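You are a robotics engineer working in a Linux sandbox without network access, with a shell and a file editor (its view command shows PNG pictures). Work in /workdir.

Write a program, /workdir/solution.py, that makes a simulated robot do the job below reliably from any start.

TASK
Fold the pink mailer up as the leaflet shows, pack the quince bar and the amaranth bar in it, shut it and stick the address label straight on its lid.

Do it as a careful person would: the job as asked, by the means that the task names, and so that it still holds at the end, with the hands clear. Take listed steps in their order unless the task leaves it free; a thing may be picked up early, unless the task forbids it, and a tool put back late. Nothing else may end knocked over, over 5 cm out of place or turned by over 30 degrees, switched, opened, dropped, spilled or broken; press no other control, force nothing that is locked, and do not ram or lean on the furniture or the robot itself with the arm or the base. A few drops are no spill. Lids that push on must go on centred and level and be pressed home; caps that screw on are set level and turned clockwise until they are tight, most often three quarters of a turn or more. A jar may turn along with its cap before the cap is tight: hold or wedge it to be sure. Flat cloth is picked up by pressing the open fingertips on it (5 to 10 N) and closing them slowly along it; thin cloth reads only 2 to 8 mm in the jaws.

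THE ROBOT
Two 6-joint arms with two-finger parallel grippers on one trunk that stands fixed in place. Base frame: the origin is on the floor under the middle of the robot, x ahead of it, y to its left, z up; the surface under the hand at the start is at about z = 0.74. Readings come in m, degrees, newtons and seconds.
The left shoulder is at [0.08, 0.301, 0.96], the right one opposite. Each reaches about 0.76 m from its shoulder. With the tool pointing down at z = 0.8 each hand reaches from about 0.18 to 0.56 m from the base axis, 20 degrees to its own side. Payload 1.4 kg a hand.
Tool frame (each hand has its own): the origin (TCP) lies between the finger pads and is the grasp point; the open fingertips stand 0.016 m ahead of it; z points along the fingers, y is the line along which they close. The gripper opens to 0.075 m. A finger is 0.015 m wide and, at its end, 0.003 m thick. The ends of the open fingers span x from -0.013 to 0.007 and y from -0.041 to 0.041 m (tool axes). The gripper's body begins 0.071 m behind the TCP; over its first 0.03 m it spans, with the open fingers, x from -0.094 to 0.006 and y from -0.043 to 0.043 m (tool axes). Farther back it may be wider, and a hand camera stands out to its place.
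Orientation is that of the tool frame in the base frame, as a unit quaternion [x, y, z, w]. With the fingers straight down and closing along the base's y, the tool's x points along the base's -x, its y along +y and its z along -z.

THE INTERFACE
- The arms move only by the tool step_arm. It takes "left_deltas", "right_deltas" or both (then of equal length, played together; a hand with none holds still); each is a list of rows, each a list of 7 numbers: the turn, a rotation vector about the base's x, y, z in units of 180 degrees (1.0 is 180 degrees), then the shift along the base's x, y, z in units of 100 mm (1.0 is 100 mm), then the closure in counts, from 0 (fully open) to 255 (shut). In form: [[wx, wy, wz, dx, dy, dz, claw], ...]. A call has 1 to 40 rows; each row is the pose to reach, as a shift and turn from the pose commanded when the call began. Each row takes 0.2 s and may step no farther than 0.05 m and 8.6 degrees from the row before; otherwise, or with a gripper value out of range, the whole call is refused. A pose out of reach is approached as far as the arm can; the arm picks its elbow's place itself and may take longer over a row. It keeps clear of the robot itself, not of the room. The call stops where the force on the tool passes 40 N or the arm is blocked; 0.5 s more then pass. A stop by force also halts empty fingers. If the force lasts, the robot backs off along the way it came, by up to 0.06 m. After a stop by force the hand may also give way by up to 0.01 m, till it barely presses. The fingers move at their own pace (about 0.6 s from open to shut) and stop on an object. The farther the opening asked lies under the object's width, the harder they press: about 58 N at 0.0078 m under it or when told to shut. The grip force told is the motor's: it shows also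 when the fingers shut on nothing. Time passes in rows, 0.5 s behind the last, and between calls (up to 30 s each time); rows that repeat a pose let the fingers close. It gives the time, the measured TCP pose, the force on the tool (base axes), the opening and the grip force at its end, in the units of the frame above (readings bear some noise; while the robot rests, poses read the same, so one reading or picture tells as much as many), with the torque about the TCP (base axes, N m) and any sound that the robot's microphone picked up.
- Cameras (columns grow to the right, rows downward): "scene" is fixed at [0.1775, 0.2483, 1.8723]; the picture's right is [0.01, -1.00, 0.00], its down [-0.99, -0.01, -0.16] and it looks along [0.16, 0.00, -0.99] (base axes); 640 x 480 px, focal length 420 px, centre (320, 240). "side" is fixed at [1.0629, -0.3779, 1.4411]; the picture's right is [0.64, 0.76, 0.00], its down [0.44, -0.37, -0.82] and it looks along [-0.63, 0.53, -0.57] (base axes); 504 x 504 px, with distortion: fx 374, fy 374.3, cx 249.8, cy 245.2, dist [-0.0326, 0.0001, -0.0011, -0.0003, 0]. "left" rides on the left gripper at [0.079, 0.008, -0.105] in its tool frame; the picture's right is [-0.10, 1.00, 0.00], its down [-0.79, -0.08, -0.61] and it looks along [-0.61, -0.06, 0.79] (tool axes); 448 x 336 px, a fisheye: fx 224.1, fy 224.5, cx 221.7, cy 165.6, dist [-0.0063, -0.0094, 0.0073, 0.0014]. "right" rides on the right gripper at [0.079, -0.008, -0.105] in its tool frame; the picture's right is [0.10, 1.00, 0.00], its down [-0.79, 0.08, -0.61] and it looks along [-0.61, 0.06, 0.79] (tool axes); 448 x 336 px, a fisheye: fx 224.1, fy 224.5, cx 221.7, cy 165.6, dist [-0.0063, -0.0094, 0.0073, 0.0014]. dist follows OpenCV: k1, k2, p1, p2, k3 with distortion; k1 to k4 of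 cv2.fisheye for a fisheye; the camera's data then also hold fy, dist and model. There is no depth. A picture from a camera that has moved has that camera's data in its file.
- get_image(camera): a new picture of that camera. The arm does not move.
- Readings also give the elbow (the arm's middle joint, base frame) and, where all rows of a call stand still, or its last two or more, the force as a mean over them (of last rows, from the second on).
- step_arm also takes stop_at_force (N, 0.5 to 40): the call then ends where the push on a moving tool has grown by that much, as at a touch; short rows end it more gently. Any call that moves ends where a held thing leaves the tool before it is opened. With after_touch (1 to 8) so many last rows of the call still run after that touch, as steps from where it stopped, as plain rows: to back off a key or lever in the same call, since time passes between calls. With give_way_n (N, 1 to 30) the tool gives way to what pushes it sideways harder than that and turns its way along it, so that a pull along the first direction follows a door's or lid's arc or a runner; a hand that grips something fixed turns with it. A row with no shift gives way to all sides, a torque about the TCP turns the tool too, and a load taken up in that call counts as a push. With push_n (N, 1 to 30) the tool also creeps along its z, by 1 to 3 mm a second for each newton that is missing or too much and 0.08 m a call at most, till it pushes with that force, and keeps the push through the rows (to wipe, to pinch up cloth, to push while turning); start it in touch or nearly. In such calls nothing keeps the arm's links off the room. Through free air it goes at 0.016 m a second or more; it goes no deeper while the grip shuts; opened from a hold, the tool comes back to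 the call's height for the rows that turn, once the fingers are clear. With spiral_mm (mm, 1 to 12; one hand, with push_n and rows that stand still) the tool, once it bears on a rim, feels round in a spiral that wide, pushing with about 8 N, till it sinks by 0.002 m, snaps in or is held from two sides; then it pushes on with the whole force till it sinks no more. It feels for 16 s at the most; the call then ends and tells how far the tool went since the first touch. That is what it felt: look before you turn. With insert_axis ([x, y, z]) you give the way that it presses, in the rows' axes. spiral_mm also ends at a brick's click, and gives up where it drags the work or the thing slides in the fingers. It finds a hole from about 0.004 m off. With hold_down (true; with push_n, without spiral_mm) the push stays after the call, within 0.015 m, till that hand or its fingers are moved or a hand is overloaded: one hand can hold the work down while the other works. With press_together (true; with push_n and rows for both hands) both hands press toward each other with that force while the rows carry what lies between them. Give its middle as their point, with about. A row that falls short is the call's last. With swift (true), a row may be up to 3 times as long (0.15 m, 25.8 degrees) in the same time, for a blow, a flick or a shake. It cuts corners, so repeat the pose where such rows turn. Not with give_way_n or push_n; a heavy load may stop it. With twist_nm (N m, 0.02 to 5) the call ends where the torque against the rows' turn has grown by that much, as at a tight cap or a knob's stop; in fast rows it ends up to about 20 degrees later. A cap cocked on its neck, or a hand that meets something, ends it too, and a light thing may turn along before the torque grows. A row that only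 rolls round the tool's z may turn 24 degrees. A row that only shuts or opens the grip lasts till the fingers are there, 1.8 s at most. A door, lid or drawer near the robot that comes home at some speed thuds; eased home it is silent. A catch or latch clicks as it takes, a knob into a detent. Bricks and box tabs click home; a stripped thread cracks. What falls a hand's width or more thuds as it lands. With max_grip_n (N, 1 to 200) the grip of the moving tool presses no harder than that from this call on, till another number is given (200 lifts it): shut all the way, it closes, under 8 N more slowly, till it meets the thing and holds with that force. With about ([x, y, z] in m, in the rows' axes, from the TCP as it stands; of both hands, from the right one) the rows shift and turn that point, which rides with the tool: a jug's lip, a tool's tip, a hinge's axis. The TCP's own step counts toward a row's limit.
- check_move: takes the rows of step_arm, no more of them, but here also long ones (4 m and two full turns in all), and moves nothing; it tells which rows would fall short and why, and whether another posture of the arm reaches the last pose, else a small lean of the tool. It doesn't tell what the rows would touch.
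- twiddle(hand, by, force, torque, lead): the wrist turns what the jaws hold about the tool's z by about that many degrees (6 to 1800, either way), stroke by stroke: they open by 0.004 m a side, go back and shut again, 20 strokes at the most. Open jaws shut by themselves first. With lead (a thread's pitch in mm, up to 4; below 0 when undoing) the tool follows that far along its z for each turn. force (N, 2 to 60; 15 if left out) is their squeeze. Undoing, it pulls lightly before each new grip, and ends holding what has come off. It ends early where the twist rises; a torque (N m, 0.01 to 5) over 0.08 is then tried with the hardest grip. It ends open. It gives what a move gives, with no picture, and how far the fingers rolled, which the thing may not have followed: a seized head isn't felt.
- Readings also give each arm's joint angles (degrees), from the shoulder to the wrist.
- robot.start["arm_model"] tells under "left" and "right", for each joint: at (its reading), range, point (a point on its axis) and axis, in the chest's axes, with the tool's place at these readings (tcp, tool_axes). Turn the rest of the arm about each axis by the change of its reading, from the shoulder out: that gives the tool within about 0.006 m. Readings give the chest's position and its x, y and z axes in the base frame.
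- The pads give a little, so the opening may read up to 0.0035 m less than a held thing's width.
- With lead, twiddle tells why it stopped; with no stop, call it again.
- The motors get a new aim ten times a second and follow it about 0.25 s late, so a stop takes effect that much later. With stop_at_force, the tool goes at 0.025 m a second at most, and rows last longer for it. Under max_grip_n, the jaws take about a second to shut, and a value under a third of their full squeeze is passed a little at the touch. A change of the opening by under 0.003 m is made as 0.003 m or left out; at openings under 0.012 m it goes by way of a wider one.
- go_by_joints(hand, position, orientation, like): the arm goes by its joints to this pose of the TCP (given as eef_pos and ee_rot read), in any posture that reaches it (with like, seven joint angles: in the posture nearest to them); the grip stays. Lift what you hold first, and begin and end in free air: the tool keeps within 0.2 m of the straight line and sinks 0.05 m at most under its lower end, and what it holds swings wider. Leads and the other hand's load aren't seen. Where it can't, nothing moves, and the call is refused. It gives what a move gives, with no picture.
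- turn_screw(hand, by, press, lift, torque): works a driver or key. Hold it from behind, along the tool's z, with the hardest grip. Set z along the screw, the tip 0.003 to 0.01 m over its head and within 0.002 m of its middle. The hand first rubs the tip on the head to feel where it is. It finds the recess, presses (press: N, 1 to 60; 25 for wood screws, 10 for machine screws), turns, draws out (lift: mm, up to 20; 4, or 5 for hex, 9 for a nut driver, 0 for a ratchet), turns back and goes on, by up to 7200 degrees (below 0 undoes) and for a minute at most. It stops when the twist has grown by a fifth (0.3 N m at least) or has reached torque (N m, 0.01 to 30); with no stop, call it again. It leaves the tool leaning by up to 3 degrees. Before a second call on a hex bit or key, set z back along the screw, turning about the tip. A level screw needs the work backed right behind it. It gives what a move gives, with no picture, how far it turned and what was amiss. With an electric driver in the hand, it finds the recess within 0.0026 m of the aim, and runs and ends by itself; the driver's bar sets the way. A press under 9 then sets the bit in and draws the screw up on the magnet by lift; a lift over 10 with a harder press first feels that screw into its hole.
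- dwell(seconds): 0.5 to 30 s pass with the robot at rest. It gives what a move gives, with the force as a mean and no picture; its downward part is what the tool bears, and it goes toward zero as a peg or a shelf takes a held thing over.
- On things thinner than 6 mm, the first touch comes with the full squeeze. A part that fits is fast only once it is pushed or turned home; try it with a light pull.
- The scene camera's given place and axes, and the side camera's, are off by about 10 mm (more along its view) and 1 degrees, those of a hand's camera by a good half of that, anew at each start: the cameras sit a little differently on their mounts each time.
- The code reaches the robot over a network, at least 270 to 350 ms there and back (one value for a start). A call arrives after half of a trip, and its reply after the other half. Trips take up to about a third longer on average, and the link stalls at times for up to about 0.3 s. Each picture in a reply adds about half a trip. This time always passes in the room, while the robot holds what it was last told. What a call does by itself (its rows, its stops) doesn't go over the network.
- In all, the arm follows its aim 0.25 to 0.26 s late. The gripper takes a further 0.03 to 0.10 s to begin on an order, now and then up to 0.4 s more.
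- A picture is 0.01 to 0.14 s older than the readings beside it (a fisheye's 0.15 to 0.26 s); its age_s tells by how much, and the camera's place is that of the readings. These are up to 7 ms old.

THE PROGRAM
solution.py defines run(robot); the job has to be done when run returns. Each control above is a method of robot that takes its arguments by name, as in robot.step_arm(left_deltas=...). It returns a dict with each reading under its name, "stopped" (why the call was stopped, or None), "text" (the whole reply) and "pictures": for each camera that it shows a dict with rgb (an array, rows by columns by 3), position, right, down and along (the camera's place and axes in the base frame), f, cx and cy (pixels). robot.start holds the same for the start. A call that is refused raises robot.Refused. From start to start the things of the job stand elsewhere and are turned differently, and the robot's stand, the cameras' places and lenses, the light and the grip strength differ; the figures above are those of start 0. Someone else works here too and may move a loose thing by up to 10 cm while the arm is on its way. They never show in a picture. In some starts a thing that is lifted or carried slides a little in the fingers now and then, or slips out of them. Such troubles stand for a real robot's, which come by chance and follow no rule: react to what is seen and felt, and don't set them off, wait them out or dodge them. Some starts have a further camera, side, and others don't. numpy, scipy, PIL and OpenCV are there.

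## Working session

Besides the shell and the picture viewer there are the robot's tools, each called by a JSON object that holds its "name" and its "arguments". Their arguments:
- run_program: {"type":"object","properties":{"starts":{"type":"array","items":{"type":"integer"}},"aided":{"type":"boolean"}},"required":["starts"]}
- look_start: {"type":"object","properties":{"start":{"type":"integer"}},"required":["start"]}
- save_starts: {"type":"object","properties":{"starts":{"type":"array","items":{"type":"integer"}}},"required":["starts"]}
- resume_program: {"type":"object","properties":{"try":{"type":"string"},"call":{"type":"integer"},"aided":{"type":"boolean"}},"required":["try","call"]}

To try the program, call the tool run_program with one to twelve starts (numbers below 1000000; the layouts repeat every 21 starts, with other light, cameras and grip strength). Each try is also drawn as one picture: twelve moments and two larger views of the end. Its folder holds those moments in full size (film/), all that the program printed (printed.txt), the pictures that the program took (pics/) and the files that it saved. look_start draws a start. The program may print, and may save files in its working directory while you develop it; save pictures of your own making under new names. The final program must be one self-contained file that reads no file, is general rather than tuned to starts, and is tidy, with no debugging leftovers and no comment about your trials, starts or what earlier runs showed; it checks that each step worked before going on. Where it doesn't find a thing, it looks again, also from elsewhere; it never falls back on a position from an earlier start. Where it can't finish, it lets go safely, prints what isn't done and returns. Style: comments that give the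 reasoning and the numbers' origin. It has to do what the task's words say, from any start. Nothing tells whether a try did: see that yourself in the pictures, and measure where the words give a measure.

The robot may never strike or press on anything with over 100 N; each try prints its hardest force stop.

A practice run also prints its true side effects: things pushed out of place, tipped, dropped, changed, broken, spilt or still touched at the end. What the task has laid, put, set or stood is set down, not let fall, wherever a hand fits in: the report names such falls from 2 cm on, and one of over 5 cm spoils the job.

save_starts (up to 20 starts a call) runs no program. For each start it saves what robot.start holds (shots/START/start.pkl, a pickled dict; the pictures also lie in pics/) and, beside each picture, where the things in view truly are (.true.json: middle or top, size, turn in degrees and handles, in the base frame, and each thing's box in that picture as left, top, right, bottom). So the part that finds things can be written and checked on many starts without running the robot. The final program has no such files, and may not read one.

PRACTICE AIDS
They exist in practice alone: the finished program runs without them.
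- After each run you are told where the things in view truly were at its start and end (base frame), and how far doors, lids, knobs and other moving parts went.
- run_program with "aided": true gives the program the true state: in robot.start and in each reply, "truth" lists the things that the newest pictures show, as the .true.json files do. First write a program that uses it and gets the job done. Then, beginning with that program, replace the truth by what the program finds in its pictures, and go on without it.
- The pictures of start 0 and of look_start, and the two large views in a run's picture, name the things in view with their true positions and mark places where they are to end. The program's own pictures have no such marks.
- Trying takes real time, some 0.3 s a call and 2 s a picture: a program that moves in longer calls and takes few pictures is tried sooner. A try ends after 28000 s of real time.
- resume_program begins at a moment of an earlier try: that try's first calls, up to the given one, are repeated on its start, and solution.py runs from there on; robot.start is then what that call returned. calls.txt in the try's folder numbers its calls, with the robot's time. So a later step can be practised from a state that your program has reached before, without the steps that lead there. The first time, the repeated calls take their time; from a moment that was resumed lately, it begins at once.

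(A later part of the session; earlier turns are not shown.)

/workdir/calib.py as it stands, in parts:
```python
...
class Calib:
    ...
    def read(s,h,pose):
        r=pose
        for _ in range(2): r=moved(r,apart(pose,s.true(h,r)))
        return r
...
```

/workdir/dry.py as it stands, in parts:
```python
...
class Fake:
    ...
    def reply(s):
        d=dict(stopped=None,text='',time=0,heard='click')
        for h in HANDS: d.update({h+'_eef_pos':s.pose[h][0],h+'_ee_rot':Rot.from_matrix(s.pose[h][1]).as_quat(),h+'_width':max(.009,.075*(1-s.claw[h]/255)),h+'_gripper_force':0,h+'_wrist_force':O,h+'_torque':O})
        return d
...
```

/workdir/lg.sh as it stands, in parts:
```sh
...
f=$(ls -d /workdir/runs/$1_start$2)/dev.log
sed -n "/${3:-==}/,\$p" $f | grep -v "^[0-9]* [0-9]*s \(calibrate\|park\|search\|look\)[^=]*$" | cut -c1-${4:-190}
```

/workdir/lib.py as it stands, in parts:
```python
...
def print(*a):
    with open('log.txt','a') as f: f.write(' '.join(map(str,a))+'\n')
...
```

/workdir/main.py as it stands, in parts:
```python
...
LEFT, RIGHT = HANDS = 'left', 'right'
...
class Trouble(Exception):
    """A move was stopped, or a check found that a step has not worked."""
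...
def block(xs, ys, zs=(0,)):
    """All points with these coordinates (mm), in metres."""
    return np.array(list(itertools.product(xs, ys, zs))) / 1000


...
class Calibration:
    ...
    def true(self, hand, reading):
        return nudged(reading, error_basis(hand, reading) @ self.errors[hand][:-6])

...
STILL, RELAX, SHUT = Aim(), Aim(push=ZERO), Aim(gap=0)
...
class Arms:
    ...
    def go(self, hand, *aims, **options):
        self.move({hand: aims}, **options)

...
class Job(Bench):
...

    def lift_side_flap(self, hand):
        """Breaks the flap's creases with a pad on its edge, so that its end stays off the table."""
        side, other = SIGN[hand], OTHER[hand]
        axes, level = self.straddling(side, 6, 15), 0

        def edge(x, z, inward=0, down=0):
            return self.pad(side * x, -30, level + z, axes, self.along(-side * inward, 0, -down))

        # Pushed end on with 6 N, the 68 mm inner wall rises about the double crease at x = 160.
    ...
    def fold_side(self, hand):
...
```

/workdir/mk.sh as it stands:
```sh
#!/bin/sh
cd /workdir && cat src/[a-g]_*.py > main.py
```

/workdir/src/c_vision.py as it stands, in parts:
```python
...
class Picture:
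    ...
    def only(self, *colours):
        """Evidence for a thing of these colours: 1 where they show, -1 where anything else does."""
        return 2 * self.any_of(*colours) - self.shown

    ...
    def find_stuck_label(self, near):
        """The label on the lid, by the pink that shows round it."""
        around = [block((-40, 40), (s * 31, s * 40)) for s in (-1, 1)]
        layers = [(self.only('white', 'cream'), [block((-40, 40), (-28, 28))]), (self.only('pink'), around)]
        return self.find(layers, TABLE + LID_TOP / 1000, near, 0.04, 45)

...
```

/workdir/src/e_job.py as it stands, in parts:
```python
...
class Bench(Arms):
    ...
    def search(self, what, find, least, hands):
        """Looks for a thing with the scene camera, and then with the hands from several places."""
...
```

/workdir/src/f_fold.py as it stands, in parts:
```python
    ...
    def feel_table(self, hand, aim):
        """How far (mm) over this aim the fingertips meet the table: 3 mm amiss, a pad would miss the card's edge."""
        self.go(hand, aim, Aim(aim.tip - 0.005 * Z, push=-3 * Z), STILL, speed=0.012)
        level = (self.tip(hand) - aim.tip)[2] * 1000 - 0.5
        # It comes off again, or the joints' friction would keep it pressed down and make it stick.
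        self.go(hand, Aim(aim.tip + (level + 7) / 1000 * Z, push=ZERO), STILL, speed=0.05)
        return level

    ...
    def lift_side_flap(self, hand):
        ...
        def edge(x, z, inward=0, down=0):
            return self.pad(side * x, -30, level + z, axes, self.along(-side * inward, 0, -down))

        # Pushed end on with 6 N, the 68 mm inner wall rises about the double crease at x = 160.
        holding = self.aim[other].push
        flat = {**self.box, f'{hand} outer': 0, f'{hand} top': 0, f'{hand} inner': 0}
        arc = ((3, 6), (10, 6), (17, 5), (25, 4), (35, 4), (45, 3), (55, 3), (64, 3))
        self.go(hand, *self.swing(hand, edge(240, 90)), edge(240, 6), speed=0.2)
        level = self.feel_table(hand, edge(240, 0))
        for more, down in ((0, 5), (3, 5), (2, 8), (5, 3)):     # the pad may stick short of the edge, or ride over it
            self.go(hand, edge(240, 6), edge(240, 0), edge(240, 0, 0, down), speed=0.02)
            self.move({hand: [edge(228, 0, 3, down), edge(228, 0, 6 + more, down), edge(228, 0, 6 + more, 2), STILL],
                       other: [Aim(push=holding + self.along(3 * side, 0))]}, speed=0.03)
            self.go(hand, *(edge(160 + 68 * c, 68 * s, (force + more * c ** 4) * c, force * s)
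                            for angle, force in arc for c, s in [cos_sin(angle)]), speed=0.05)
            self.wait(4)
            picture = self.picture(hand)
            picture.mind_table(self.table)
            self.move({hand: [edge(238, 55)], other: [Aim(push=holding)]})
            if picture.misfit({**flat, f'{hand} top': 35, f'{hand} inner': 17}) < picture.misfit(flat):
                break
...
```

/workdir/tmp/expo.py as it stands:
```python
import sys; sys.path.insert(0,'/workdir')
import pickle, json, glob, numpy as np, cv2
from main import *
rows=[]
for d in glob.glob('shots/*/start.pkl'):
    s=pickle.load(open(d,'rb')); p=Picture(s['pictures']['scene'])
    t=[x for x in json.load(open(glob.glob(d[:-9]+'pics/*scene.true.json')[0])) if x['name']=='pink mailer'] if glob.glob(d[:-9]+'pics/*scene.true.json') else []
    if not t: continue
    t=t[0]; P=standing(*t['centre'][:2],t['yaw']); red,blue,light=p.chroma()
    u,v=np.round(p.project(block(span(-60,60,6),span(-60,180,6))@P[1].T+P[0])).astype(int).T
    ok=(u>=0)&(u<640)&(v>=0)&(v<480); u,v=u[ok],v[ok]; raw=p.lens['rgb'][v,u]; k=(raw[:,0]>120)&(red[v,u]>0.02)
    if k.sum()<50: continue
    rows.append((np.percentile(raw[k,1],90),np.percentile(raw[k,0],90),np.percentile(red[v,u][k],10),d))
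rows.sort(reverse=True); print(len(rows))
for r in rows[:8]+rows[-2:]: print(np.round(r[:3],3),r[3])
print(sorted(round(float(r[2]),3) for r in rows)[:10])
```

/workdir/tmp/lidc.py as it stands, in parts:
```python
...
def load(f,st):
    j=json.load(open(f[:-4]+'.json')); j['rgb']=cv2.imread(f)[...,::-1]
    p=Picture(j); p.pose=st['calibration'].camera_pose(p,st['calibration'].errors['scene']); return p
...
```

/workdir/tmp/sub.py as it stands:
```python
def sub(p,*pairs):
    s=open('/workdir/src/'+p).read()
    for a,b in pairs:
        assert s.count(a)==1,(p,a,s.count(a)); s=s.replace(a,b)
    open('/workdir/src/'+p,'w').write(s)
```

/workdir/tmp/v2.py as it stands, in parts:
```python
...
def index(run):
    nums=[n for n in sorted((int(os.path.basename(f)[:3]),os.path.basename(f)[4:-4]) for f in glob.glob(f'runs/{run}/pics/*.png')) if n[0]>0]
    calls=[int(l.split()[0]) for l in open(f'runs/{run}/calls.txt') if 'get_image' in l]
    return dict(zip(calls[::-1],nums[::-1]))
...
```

```bash
cd /workdir; sed -i "s/t=\[x for x in json.load(open(glob.glob(d\[:-9\]+'pics\/\*scene.true.json')\[0\])) if/t=[x for x in json.load(open(glob.glob(d[:-9]+'pics\/*scene.true.json')[0]))['things'] if/" tmp/expo.py; python3 -c "
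import json; d=json.load(open('shots/41/pics/000_scene.true.json')); print(list(d))"; python3 tmp/expo.py 2>&1 | tail -12; for r in 129_start111 129_start106 129_start107 128_start108; do echo "== $r"; awk '/== fold the left side/{f=1} /roll_side/{if(f)exit} f' runs/$r/dev.log | grep "lift_side_flap:\|misfit\|level" | grep -v ":1514\|:1515\|:1526" | sed 's/<fold_side//; s/lift_side_flap//; s/^[0-9]* [0-9]*s //; s/R\[[^ ]* *//' | cut -c1-90 | tr '\n' '|' | cut -c1-1100; echo; done
```

```text
['time_s', 'things']
81
[2.03e+02 2.55e+02 6.80e-02] shots/55/start.pkl
[1.87e+02 2.29e+02 8.90e-02] shots/86/start.pkl
[1.83e+02 2.49e+02 1.02e-01] shots/51/start.pkl
[1.77e+02 2.29e+02 7.10e-02] shots/14/start.pkl
[1.75e+02 2.28e+02 6.60e-02] shots/58/start.pkl
[1.72e+02 2.25e+02 7.80e-02] shots/92/start.pkl
[1.71e+02 2.37e+02 9.70e-02] shots/0/start.pkl
[1.71e+02 2.27e+02 8.20e-02] shots/67/start.pkl
[1.20e+02 1.75e+02 1.08e-01] shots/41/start.pkl
[1.15e+02 1.68e+02 1.20e-01] shots/81/start.pkl
[0.066, 0.068, 0.07, 0.07, 0.071, 0.074, 0.076, 0.077, 0.078, 0.079]
== 129_start111
:1506 L[-208,-36,9]w60f3 |   level left -3.8|:1509 L[-210,-39,1]w60f29 |:1510 L[-205,-38,2]w60f30 |:1512 L[-156,-40,58]w60f2 |:1517 L[-207,-36,54]w60f3 |   misfit 0.13|   misfit 0.059|:1509 L[-209,-39,2]w60f31 |:1510 L[-204,-37,2]w61f30 |:1512 L[-168,-37,57]w60f4 LT=20 LI=38|:1517 L[-205,-37,53]w60f3 LT=7 LI=20|   misfit 0.08|   misfit 0.169|:1523 L[-207,-34,6]w60f5 LT=4 LI=17|:1524 L[-61,-36,100]w60f4 LO=59 LT=22 LI=60|:1527 L[-194,-37,122]w60f2 LT=10 LI=32|

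== 129_start106
:1506 L[-209,-28,13]w60f2 |   level left -1.0|:1509 L[-211,-30,5]w60f16 |:1510 L[-206,-30,5]w60f11 |:1512 L[-169,-31,63]w60f6 LI=16 LT=35|:1517 L[-209,-30,60]w60f4 LI=4 LT=17|   misfit 0.042|   misfit 0.144|:1523 L[-210,-28,11]w60f2 |:1524 L[-63,-29,106]w60f5 LI=14 LO=56 LT=60|:1527 L[-195,-29,128]w60f4 LI=5 LT=32|

== 129_start107
:1506 L[-210,-30,13]w60f2 |   level left -2.4|:1509 L[-211,-31,4]w60f11 |:1510 L[-201,-30,4]w60f9 |:1512 L[-167,-32,63]w60f5 LI=17 LT=40|:1517 L[-208,-31,57]w60f2 LI=4 LT=18|   misfit 0.039|   misfit 0.131|:1523 L[-210,-30,7]w60f5 LT=14|:1524 L[-62,-33,104]w60f4 LI=14 LT=60 LO=57|:1527 L[-195,-29,128]w60f4 LI=6 LT=32|

== 128_start108
:1503 L[-207,-28,11]w60f2 |   level left -0.5|:1506 L[-210,-30,6]w60f15 |:1507 L[-205,-30,5]w61f10 LT=-4|:1509 L[-169,-31,64]w61f5 LT=36 LI=20|:1511 |:1512 left |   misfit 0.032|   misfit 0.12|:1520 L[-208,-31,11]w60f3 |:1521 L[-61,-31,106]w60f2 LO=66 LT=46 LI=17|:1523 |:1524 L[-193,-31,129]w60f3 LT=23 LI=9|
```

```bash
cd /workdir; cat > tmp/feel.py <<'E'
import re,glob,sys
for d in sorted(glob.glob('runs/12[1289]_start*')+glob.glob('runs/13?_start*')):
    L=open(d+'/dev.log').read().split('\n'); out=[]
    for i,l in enumerate(L):
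        if l.startswith('   level'):
            h=l.split()[1][0].upper(); g=lambda s:re.search(h+r'\[(\S+?),(\S+?),(\S+?)\]w\d+f(\d+)',s)
            f=g(L[i-2]); p=g(L[i+1]); q=g(L[i+2]); kind='S' if 'start_folds' in L[i-2] else h
            nxt=' '.join(L[i+3:i+5]) if kind=='S' else L[i+3]
            ang=re.findall(r'(?:[LR][TI]|back)=-?\d+',nxt)
            out.append(f"{kind}:{l.split()[2]} f{f[4]}>{p[4]}>{q[4]} {','.join(a.replace('=','') for a in ang[:2]) or '--'}")
    print(d[5:].replace('_start',':'),' | '.join(out))
E
python3 tmp/feel.py; grep -n "STIFFNESS" src/a_geometry.py
```

```text
121:31 S:-0.8 f2>14>9 -- | S:-0.5 f3>16>15 LT-17,back51 | L:-1.0 f2>10>4 -- | R:-0.7 f3>7>3 --
121:33 S:-2.6 f3>13>16 back3 | S:-2.7 f2>15>15 back49,LT-13 | L:-2.1 f2>12>5 -- | R:-4.1 f3>18>3 --
121:35 S:-0.9 f6>14>12 back3 | S:-1.3 f3>15>10 back52,LT-14 | L:-1.3 f3>10>2 -- | R:-1.4 f2>8>8 --
121:40 S:-0.5 f6>14>11 back3 | S:-0.8 f2>16>13 back53,LT-5 | L:-0.8 f3>9>4 -- | R:-1.3 f5>6>6 --
122:33 R:-4.3 f22>23>16 --
128:101 S:-2.8 f10>15>13 back4 | S:-3.0 f12>16>9 back53 | L:-1.0 f23>15>10 LT39,LI17 | R:-2.2 f14>13>8 RT33,RI16
128:102 S:-0.6 f13>14>12 back3 | S:-0.4 f13>15>9 LT-16,back49 | L:-1.1 f27>15>13 LI19,LT37 | R:-1.8 f17>10>8 RT28,RI16
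128:108 S:-1.7 f15>15>9 -- | S:-1.7 f14>16>16 LT-20,back51 | L:-0.5 f27>15>10 LT36,LI20 | R:-3.4 f14>11>9 RT30,RI16
128:115 S:-1.0 f14>15>13 LT-8,back42 | L:-2.0 f26>19>12 LI18,LT39 | R:-1.1 f19>12>10 RT32,RI16
128:117 S:-1.1 f13>14>8 back42,LT-8 | L:-1.9 f21>11>8 LT38,LI17 | R:-2.4 f18>15>12 RI17,RT30
128:120 S:-1.3 f13>14>9 back3 | S:-1.5 f12>15>12 back52 | L:-0.2 f28>14>14 LT37,LI18 | R:-1.8 f21>16>9 RT30,RI17
129:106 S:-1.0 f14>16>13 back3 | S:-1.2 f18>17>13 back54 | L:-1.0 f26>16>11 LI16,LT35 | R:-2.4 f30>23>24 --
129:107 S:-1.0 f16>17>11 back3 | S:-1.0 f15>16>12 LT-15,back48 | L:-2.4 f19>11>9 LI17,LT40 | R:-1.0 f23>13>10 RT29,RI16
129:109 S:-2.6 f12>15>8 back3 | S:-2.1 f12>18>10 back52,LT-18 | L:-0.8 f29>17>14 LT35,LI20 | R:-2.2 f19>10>10 RT29,RI16
129:110 S:-0.5 f14>16>10 back3 | S:-0.4 f14>15>10 back53 | L:-0.9 f29>19>15 LT38,LI17 | R:-0.2 f27>16>14 RT33,RI16
129:111 S:-0.5 f18>18>14 back40,LT-9 | L:-3.8 f31>29>30 --
129:138 S:-0.6 f14>16>14 back41,LT-8 | L:-1.8 f21>12>12 LT37,LI18 | R:-1.5 f20>13>9 RI17,RT30
112:STIFFNESS = np.array([220, 260, 170, 14, 16, 11])       # N m per radian: how far the joints give
```

```bash
cd /workdir/tmp && python3 - <<'E'
from sub import sub
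sub('f_fold.py',("""        level = self.feel_table(hand, edge(240, 0))
        for more""","""        level = self.feel_table(hand, edge(240, 0))
        # Out here the arm is stiff, 2.5 N a millimetre. Pressed down with over 20 N, the pad would stick to the table.
        self.go(hand, edge(240, 0), edge(240, 0, 0, 5), STILL, STILL, speed=0.02)
        level += max(self.reply[f'{hand}_wrist_force'][2] - 13, 0) / 2.5
        for more"""))
sub('c_vision.py',("""        layers = [(self.only('white', 'cream'), [block((-40, 40), (-28, 28))]), (self.only('pink'), around)]
""","""        pink = self.only('pink')            # in glaring light it is as pale as cream, but still the redder
        layers = [(np.minimum(self.only('white', 'cream'), -pink), [block((-40, 40), (-28, 28))]), (pink, around)]
"""))
E
cd ..; ./mk.sh; python3 tmp/lidc.py | sed 's/|.*|/ /' | tr '\n' ' '; sed -i "s/x.append(h\[0\].upper()+str(np.round(j.on_box(p) if j.box else p\*1000).astype(int).tolist()).replace(' ','')+f\"w{d\[h+'_width'\]\*1000:.0f}f{np.linalg.norm(d\[h+'_wrist_force'\]):.0f}\")/x.append(h[0].upper()+str(np.round(j.on_box(p) if j.box else p*1000).astype(int).tolist()).replace(' ','')+f\"w{d[h+'_width']*1000:.0f}f{np.linalg.norm(d[h+'_wrist_force']):.0f}\"+(f\"z{d[h+'_wrist_force'][2]:.0f}\" if 'lift_side' in tag else ''))/" dev.py; grep -c "lift_side' in tag" dev.py; echo '{"try":"129_start111","call":249,"step":"fold the left side","until":"fold the left side","tries":1}' > cfg.json
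```

```text
121_start31 0.96 121_start35 0.82 121_start40 0.91 128_start101 0.93 128_start102 0.93 128_start108 0.83 128_start115 0.92 128_start120 0.88 129_start106 0.96 129_start107 0.94 129_start109 0.94 129_start110 0.89 129_start138 -0.37 1
```

{"name": "resume_program", "arguments": {"try": "129_start111", "call": 249, "aided": true}}

```text
start 111: the program ran to its end; ended at 799 s after 37 calls; force stops 1, the hardest at 40 N; side effects: none; picture: runs/130_start111/film.png
truly, at the start (base frame, m): pink mailer middle [0.473, 0.004, 0.741], turned -137.0 degrees; quince bar middle [0.386, 0.225, 0.75], turned -33.0 degrees; pink mailer inside top [0.476, 0.001, 0.743], turned -137.0 degrees; amaranth bar middle [0.594, 0.403, 0.749], turned -8.0 degrees; address label middle [0.431, -0.378, 0.815], turned -67.0 degrees; pink mailer right inner wall middle [0.33, -0.131, 0.741], turned to -0.0 degrees (shut 90.0, open 0.0); pink mailer right wall top middle [0.357, -0.106, 0.741], turned to -0.0 degrees (shut 90.0, open 0.0); pink mailer front wall middle [0.415, 0.066, 0.741], turned to 0.0 degrees (shut 90.0, open 0.0); pink mailer right outer wall middle [0.384, -0.08, 0.741], turned to -0.0 degrees (shut 90.0, open 0.0); pink mailer right front ear middle [0.337, -0.009, 0.741], turned to -0.0 degrees (shut 90.0, open 0.0); pink mailer right back ear middle [0.452, -0.131, 0.741], turned to 0.0 degrees (shut 90.0, open 0.0); pink mailer left front ear middle [0.494, 0.139, 0.741], turned to -0.0 degrees (shut 90.0, open 0.0); pink mailer right lid wing middle [0.515, -0.189, 0.741], turned to 0.0 degrees (shut 90.0, open 0.0); pink mailer back wall middle [0.532, -0.059, 0.741], turned to -0.0 degrees (shut 90.0, open 0.0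); pink mailer left outer wall middle [0.562, 0.088, 0.741], turned to -0.0 degrees (shut 90.0, open 0.0); label feeder middle [0.471, -0.361, 0.777], turned -67.0 degrees
truly, at the end (base frame, m): pink mailer middle [0.407, 0.109, 0.741], turned -86.0 degrees; quince bar middle [0.408, 0.464, 0.75], turned 0.0 degrees; pink mailer inside top [0.411, 0.109, 0.743], turned -86.0 degrees; amaranth bar middle [0.539, 0.462, 0.749], turned 0.0 degrees; address label middle [0.431, -0.378, 0.815], turned -67.0 degrees; pink mailer left inner wall middle [0.393, 0.304, 0.745], turned to 2.3 degrees (shut 90.0, open 0.0); label feeder middle [0.471, -0.361, 0.777], turned -67.0 degrees; pink mailer left wall top middle [0.395, 0.268, 0.742], turned to 2.9 degrees (shut 90.0, open 0.0); pink mailer left outer wall middle [0.398, 0.231, 0.742], turned to 0.0 degrees (shut 90.0, open 0.0); pink mailer left lid wing middle [0.468, 0.215, 0.858], turned to 0.4 degrees (shut 90.0, open 0.0); pink mailer left front ear middle [0.366, 0.186, 0.777], turned to 101.2 degrees (shut 90.0, open 0.0)
truly, parts that move: pink mailer right inner wall turns from 90 (shut) to 0 (open) degrees: -0 at the start, -0.1 to -0 on the way, -0.1 at the end; pink mailer right wall top turns from 90 (shut) to 0 (open) degrees: -0 at the start, -0 to 0.8 on the way, 0.1 at the end; pink mailer front wall turns from 90 (shut) to 0 (open) degrees: 0 at the start, -3.8 to 136.5 on the way, 83.7 at the end; pink mailer right outer wall turns from 90 (shut) to 0 (open) degrees: -0 at the start, -0.1 to 1.6 on the way, 0 at the end; pink mailer right front ear turns from 90 (shut) to 0 (open) degrees: -0 at the start, -3.6 to 147.4 on the way, 86 at the end; pink mailer right back ear turns from 90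 (shut) to 0 (open) degrees: 0 at the start, -31.7 to 172 on the way, 101.2 at the end; pink mailer left front ear turns from 90 (shut) to 0 (open) degrees: -0 at the start, -3.6 to 171.8 on the way, 101.2 at the end; pink mailer right lid wing turns from 90 (shut) to 0 (open) degrees: 0 at the start, 0 to 0.7 on the way, 0.6 at the end
Trouble while trying to fold the left side wall: the left side flap does not come off the table
Not done: fold the left side wall; fold the right side wall; pack the quince bar; pack the amaranth bar; fold the right wing; fold the left wing; shut the lid; stick the label on; check that the lid has stayed shut
```

```bash
cd /workdir; cat runs/130_start111/dev.log | sed 's/<fold_side//; s/stopped in row.*asked;[^A-Z]*//; s/^[0-9]* [0-9]*s //' | cut -c1-100 | sed -n 5,34p
```

```text
pinch:1289 R[37,-48,47]w2f13 box=(405,109,-88) front=89 back=82
lift_side_flap:1507 L[-208,-36,10]w60f3z2 
feel_table:1251<lift_side_flap L[-210,-39,1]w60f31z31 
feel_table:1254<lift_side_flap L[-209,-37,6]w60f7z7 
   level left -4.3
lift_side_flap:1510 L[-209,-40,1]w60f30z30 
lift_side_flap:1513 L[-208,-37,5]w60f13z13 
lift_side_flap:1514 L[-199,-37,5]w60f8z5 R[35,-48,47]w2f13z13 
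lift_side_flap:1516 L[-157,-40,64]w60f2z-2 
lift_side_flap:1518 
lift_side_flap:1519 left 
lift_side_flap:1521 L[-206,-35,59]w60f4z2 R[36,-48,46]w2f14z14 
   misfit 0.138
   misfit 0.074
lift_side_flap:1513 L[-210,-37,5]w60f11z11 
lift_side_flap:1514 L[-199,-34,5]w61f10z7 R[34,-48,48]w2f13z12 
lift_side_flap:1516 L[-155,-40,64]w60f3z-1 
lift_side_flap:1518 
lift_side_flap:1519 left 
lift_side_flap:1521 L[-205,-36,59]w60f3z0 R[36,-48,47]w2f13z13 
   misfit 0.138
   misfit 0.073
lift_side_flap:1513 L[-208,-37,5]w60f15z15 
lift_side_flap:1514 L[-203,-36,4]w61f12z9 R[34,-48,48]w2f14z13 
lift_side_flap:1516 L[-156,-40,65]w60f5z-5 
lift_side_flap:1518 
lift_side_flap:1519 left 
lift_side_flap:1521 L[-207,-35,60]w60f3z3 R[36,-48,46]w2f16z16 
   misfit 0.136
   misfit 0.072
```

```bash
cd /workdir; sed -n 1,42p src/b_mailer.py | grep -n -i "inner\|top\|outer\|tab"; cat >> exp.py <<'E'
def six(j):
    # pictures at each step of the side flap's lift
    pics=[]; old=j.move; n=[0]
    def move(paths,*a,**k):
        old(paths,*a,**k)
        if sys._getframe(1).f_code.co_name=='lift_side_flap' or sys._getframe(2).f_code.co_name=='lift_side_flap':
            pics.append(j.robot.r.get_image(camera='left')['pictures']['left']['rgb'][20:220,90:390])
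            if len(pics)==6:
                cv2.imwrite('/workdir/tmp/x.png',cv2.resize(np.vstack([np.hstack(pics[2:4]),np.hstack(pics[4:6])]),None,fx=2,fy=2,interpolation=cv2.INTER_CUBIC)[...,::-1]); raise Trouble('end')
    j.move=move
    try: j.fold_side(LEFT)
    except Trouble: pass
import sys
E
python3 - <<'E'
import cv2, numpy as np, glob
a=sorted(glob.glob('/workdir/runs/130_start111/pics/*_left.png')); print(a)
import re
ims=[cv2.imread(a[1])]
for r in ('129_start107','129_start106'):
    log=open(f'/workdir/runs/{r}/dev.log').read(); n=int(re.search(r'(\d+) \d+s lift_side_flap:\d+<fold_side left',log)[1])
    fs=sorted(glob.glob(f'/workdir/runs/{r}/pics/*_left.png')); k=len(re.findall(r'^\d+ \d+s \S+ left',log[:log.index(f'\n{n} ')],re.M)); ims.append(cv2.imread(fs[k+1]))
cv2.imwrite('/workdir/tmp/x.png',np.hstack(ims))
E
```

```text
6:# only slightly bent, the lid's side may outweigh the base and rock it off the table.
28:                ('outer', 'base', [(88.3, -53), (156.4, -53), (156.4, 53), (88.3, 53)]),
29:                ('top', f'{side} outer', [(156.4, -48), (163, -48), (163, 48), (156.4, 48)]),
30:                ('inner', f'{side} top', [(163, -48), (228.2, -46), (228.2, 46), (163, 48)]),
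['/workdir/runs/130_start111/pics/306_left.png', '/workdir/runs/130_start111/pics/313_left.png', '/workdir/runs/130_start111/pics/319_left.png', '/workdir/runs/130_start111/pics/326_left.png']
```

View /workdir/tmp/x.png

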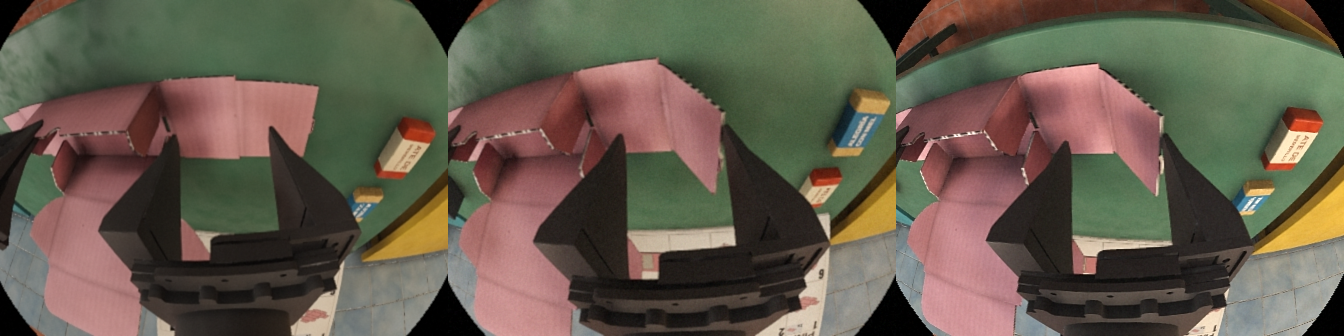

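```bash
cd /workdir; sed -i 's/if len(pics)==6:/if len(pics)==5:/; s/np.vstack(\[np.hstack(pics\[2:4\]),np.hstack(pics\[4:6\])\])/np.hstack(pics[2:4])/' exp.py; echo '{"try":"129_start111","call":249,"exp":"six"}' > cfg.json; grep -n "calibrated" runs/129_start111/dev.log; grep -B2 -A3 "STOP" runs/129_start111/dev.log | head -7 | cut -c1-250
```

```text
31:   calibrated [473.5, 4.1, -136.5] true (473, 4, -137) views 11
204:   calibrated [370.5, 77.5, -3.5] true (373, 77, -4) views 28
   look {'x': 363, 'y': 113, 'yaw': -102} true (363, 114, -102) {}
76 185s bring_blank:1224 L[-139,-2,1]w0f12 R[139,-31,4]w0f18 
77 190s bring_blank:1234 L[-103,-40,4]w0f10 R[157,43,6]w0f7 STOP stopped in row 16 (left hand): the force on the tool passed its limit at 40 N (the readings are from after the stop); the commanded pose is now the measured one box=(370,97,-82)
78 191s bring_blank:1235 L[-102,-49,101]w0f3 R[152,49,104]w0f1 
79 195s park:812<overview L[-391,-248,207]w0f1 R[677,-19,210]w0f5 
80 195s overview:899<search scene 
--
```

{"name": "resume_program", "arguments": {"try": "129_start111", "call": 249, "aided": true}}

```text
start 111: the program ran to its end; ended at 727 s after 15 calls; force stops 0; side effects: dulces box front is still touched; picture: runs/131_start111/film.png
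truly, at the start (base frame, m): pink mailer middle [0.473, 0.004, 0.741], turned -137.0 degrees; quince bar middle [0.386, 0.225, 0.75], turned -33.0 degrees; pink mailer inside top [0.476, 0.001, 0.743], turned -137.0 degrees; amaranth bar middle [0.594, 0.403, 0.749], turned -8.0 degrees; address label middle [0.431, -0.378, 0.815], turned -67.0 degrees; pink mailer right inner wall middle [0.33, -0.131, 0.741], turned to -0.0 degrees (shut 90.0, open 0.0); pink mailer right wall top middle [0.357, -0.106, 0.741], turned to -0.0 degrees (shut 90.0, open 0.0); pink mailer front wall middle [0.415, 0.066, 0.741], turned to 0.0 degrees (shut 90.0, open 0.0); pink mailer right outer wall middle [0.384, -0.08, 0.741], turned to -0.0 degrees (shut 90.0, open 0.0); pink mailer right front ear middle [0.337, -0.009, 0.741], turned to -0.0 degrees (shut 90.0, open 0.0); pink mailer right back ear middle [0.452, -0.131, 0.741], turned to 0.0 degrees (shut 90.0, open 0.0); pink mailer left front ear middle [0.494, 0.139, 0.741], turned to -0.0 degrees (shut 90.0, open 0.0); pink mailer right lid wing middle [0.515, -0.189, 0.741], turned to 0.0 degrees (shut 90.0, open 0.0); pink mailer back wall middle [0.532, -0.059, 0.741], turned to -0.0 degrees (shut 90.0, open 0.0); pink mailer left outer wall middle [0.562, 0.088, 0.741], turned to -0.0 degrees (shut 90.0, open 0.0); label feeder middle [0.471, -0.361, 0.777], turned -67.0 degrees
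truly, at the end (base frame, m): pink mailer middle [0.404, 0.109, 0.742], turned -87.0 degrees; quince bar middle [0.408, 0.464, 0.75], turned 0.0 degrees; pink mailer inside top [0.408, 0.109, 0.743], turned -87.0 degrees; amaranth bar middle [0.539, 0.462, 0.749], turned 0.0 degrees; address label middle [0.431, -0.378, 0.815], turned -67.0 degrees; pink mailer front wall middle [0.352, 0.106, 0.775], turned to 88.8 degrees (shut 90.0, open 0.0); pink mailer right front ear middle [0.379, 0.021, 0.774], turned to 86.1 degrees (shut 90.0, open 0.0); pink mailer left front ear middle [0.37, 0.188, 0.774], turned to 101.2 degrees (shut 90.0, open 0.0); pink mailer left wall top middle [0.396, 0.268, 0.742], turned to 0.1 degrees (shut 90.0, open 0.0); pink mailer right back ear middle [0.442, 0.03, 0.777], turned to 101.3 degrees (shut 90.0, open 0.0); pink mailer left outer wall middle [0.398, 0.231, 0.742], turned to 0.1 degrees (shut 90.0, open 0.0); pink mailer left inner wall middle [0.394, 0.305, 0.742], turned to -0.2 degrees (shut 90.0, open 0.0); pink mailer right outer wall middle [0.41, -0.014, 0.742], turned to 0.1 degrees (shut 90.0, open 0.0); pink mailer left back ear middle [0.433, 0.195, 0.777], turned to 90.3 degrees (shut 90.0, open 0.0); pink mailer back wall middle [0.46, 0.112, 0.775], turned to 82.3 degrees (shut 90.0, open 0.0); pink mailer left lid wing middle [0.467, 0.214, 0.858], turned to 0.4 degrees (shut 90.0, open 0.0)
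truly, parts that move: pink mailer right inner wall turns from 90 (shut) to 0 (open) degrees: -0 at the start, -0.1 to -0 on the way, -0.1 at the end; pink mailer right wall top turns from 90 (shut) to 0 (open) degrees: -0 at the start, -0 to 0.1 on the way, 0.1 at the end; pink mailer front wall turns from 90 (shut) to 0 (open) degrees: 0 at the start, 0 to 89 on the way, 88.8 at the end; pink mailer right outer wall turns from 90 (shut) to 0 (open) degrees: -0 at the start, -0 to 0.2 on the way, 0.1 at the end; pink mailer right front ear turns from 90 (shut) to 0 (open) degrees: -0 at the start, -0 to 86.1 on the way, 86.1 at the end; pink mailer right back ear turns from 90 (shut) to 0 (open) degrees: 0 at the start, 0 to 101.5 on the way, 101.3 at the end; pink mailer left front ear turns from 90 (shut) to 0 (open) degrees: -0 at the start, -0 to 101.3 on the way, 101.2 at the end; pink mailer right lid wing turns from 90 (shut) to 0 (open) degrees: 0 at the start, 0 to 0.7 on the way, 0.7 at the end
```

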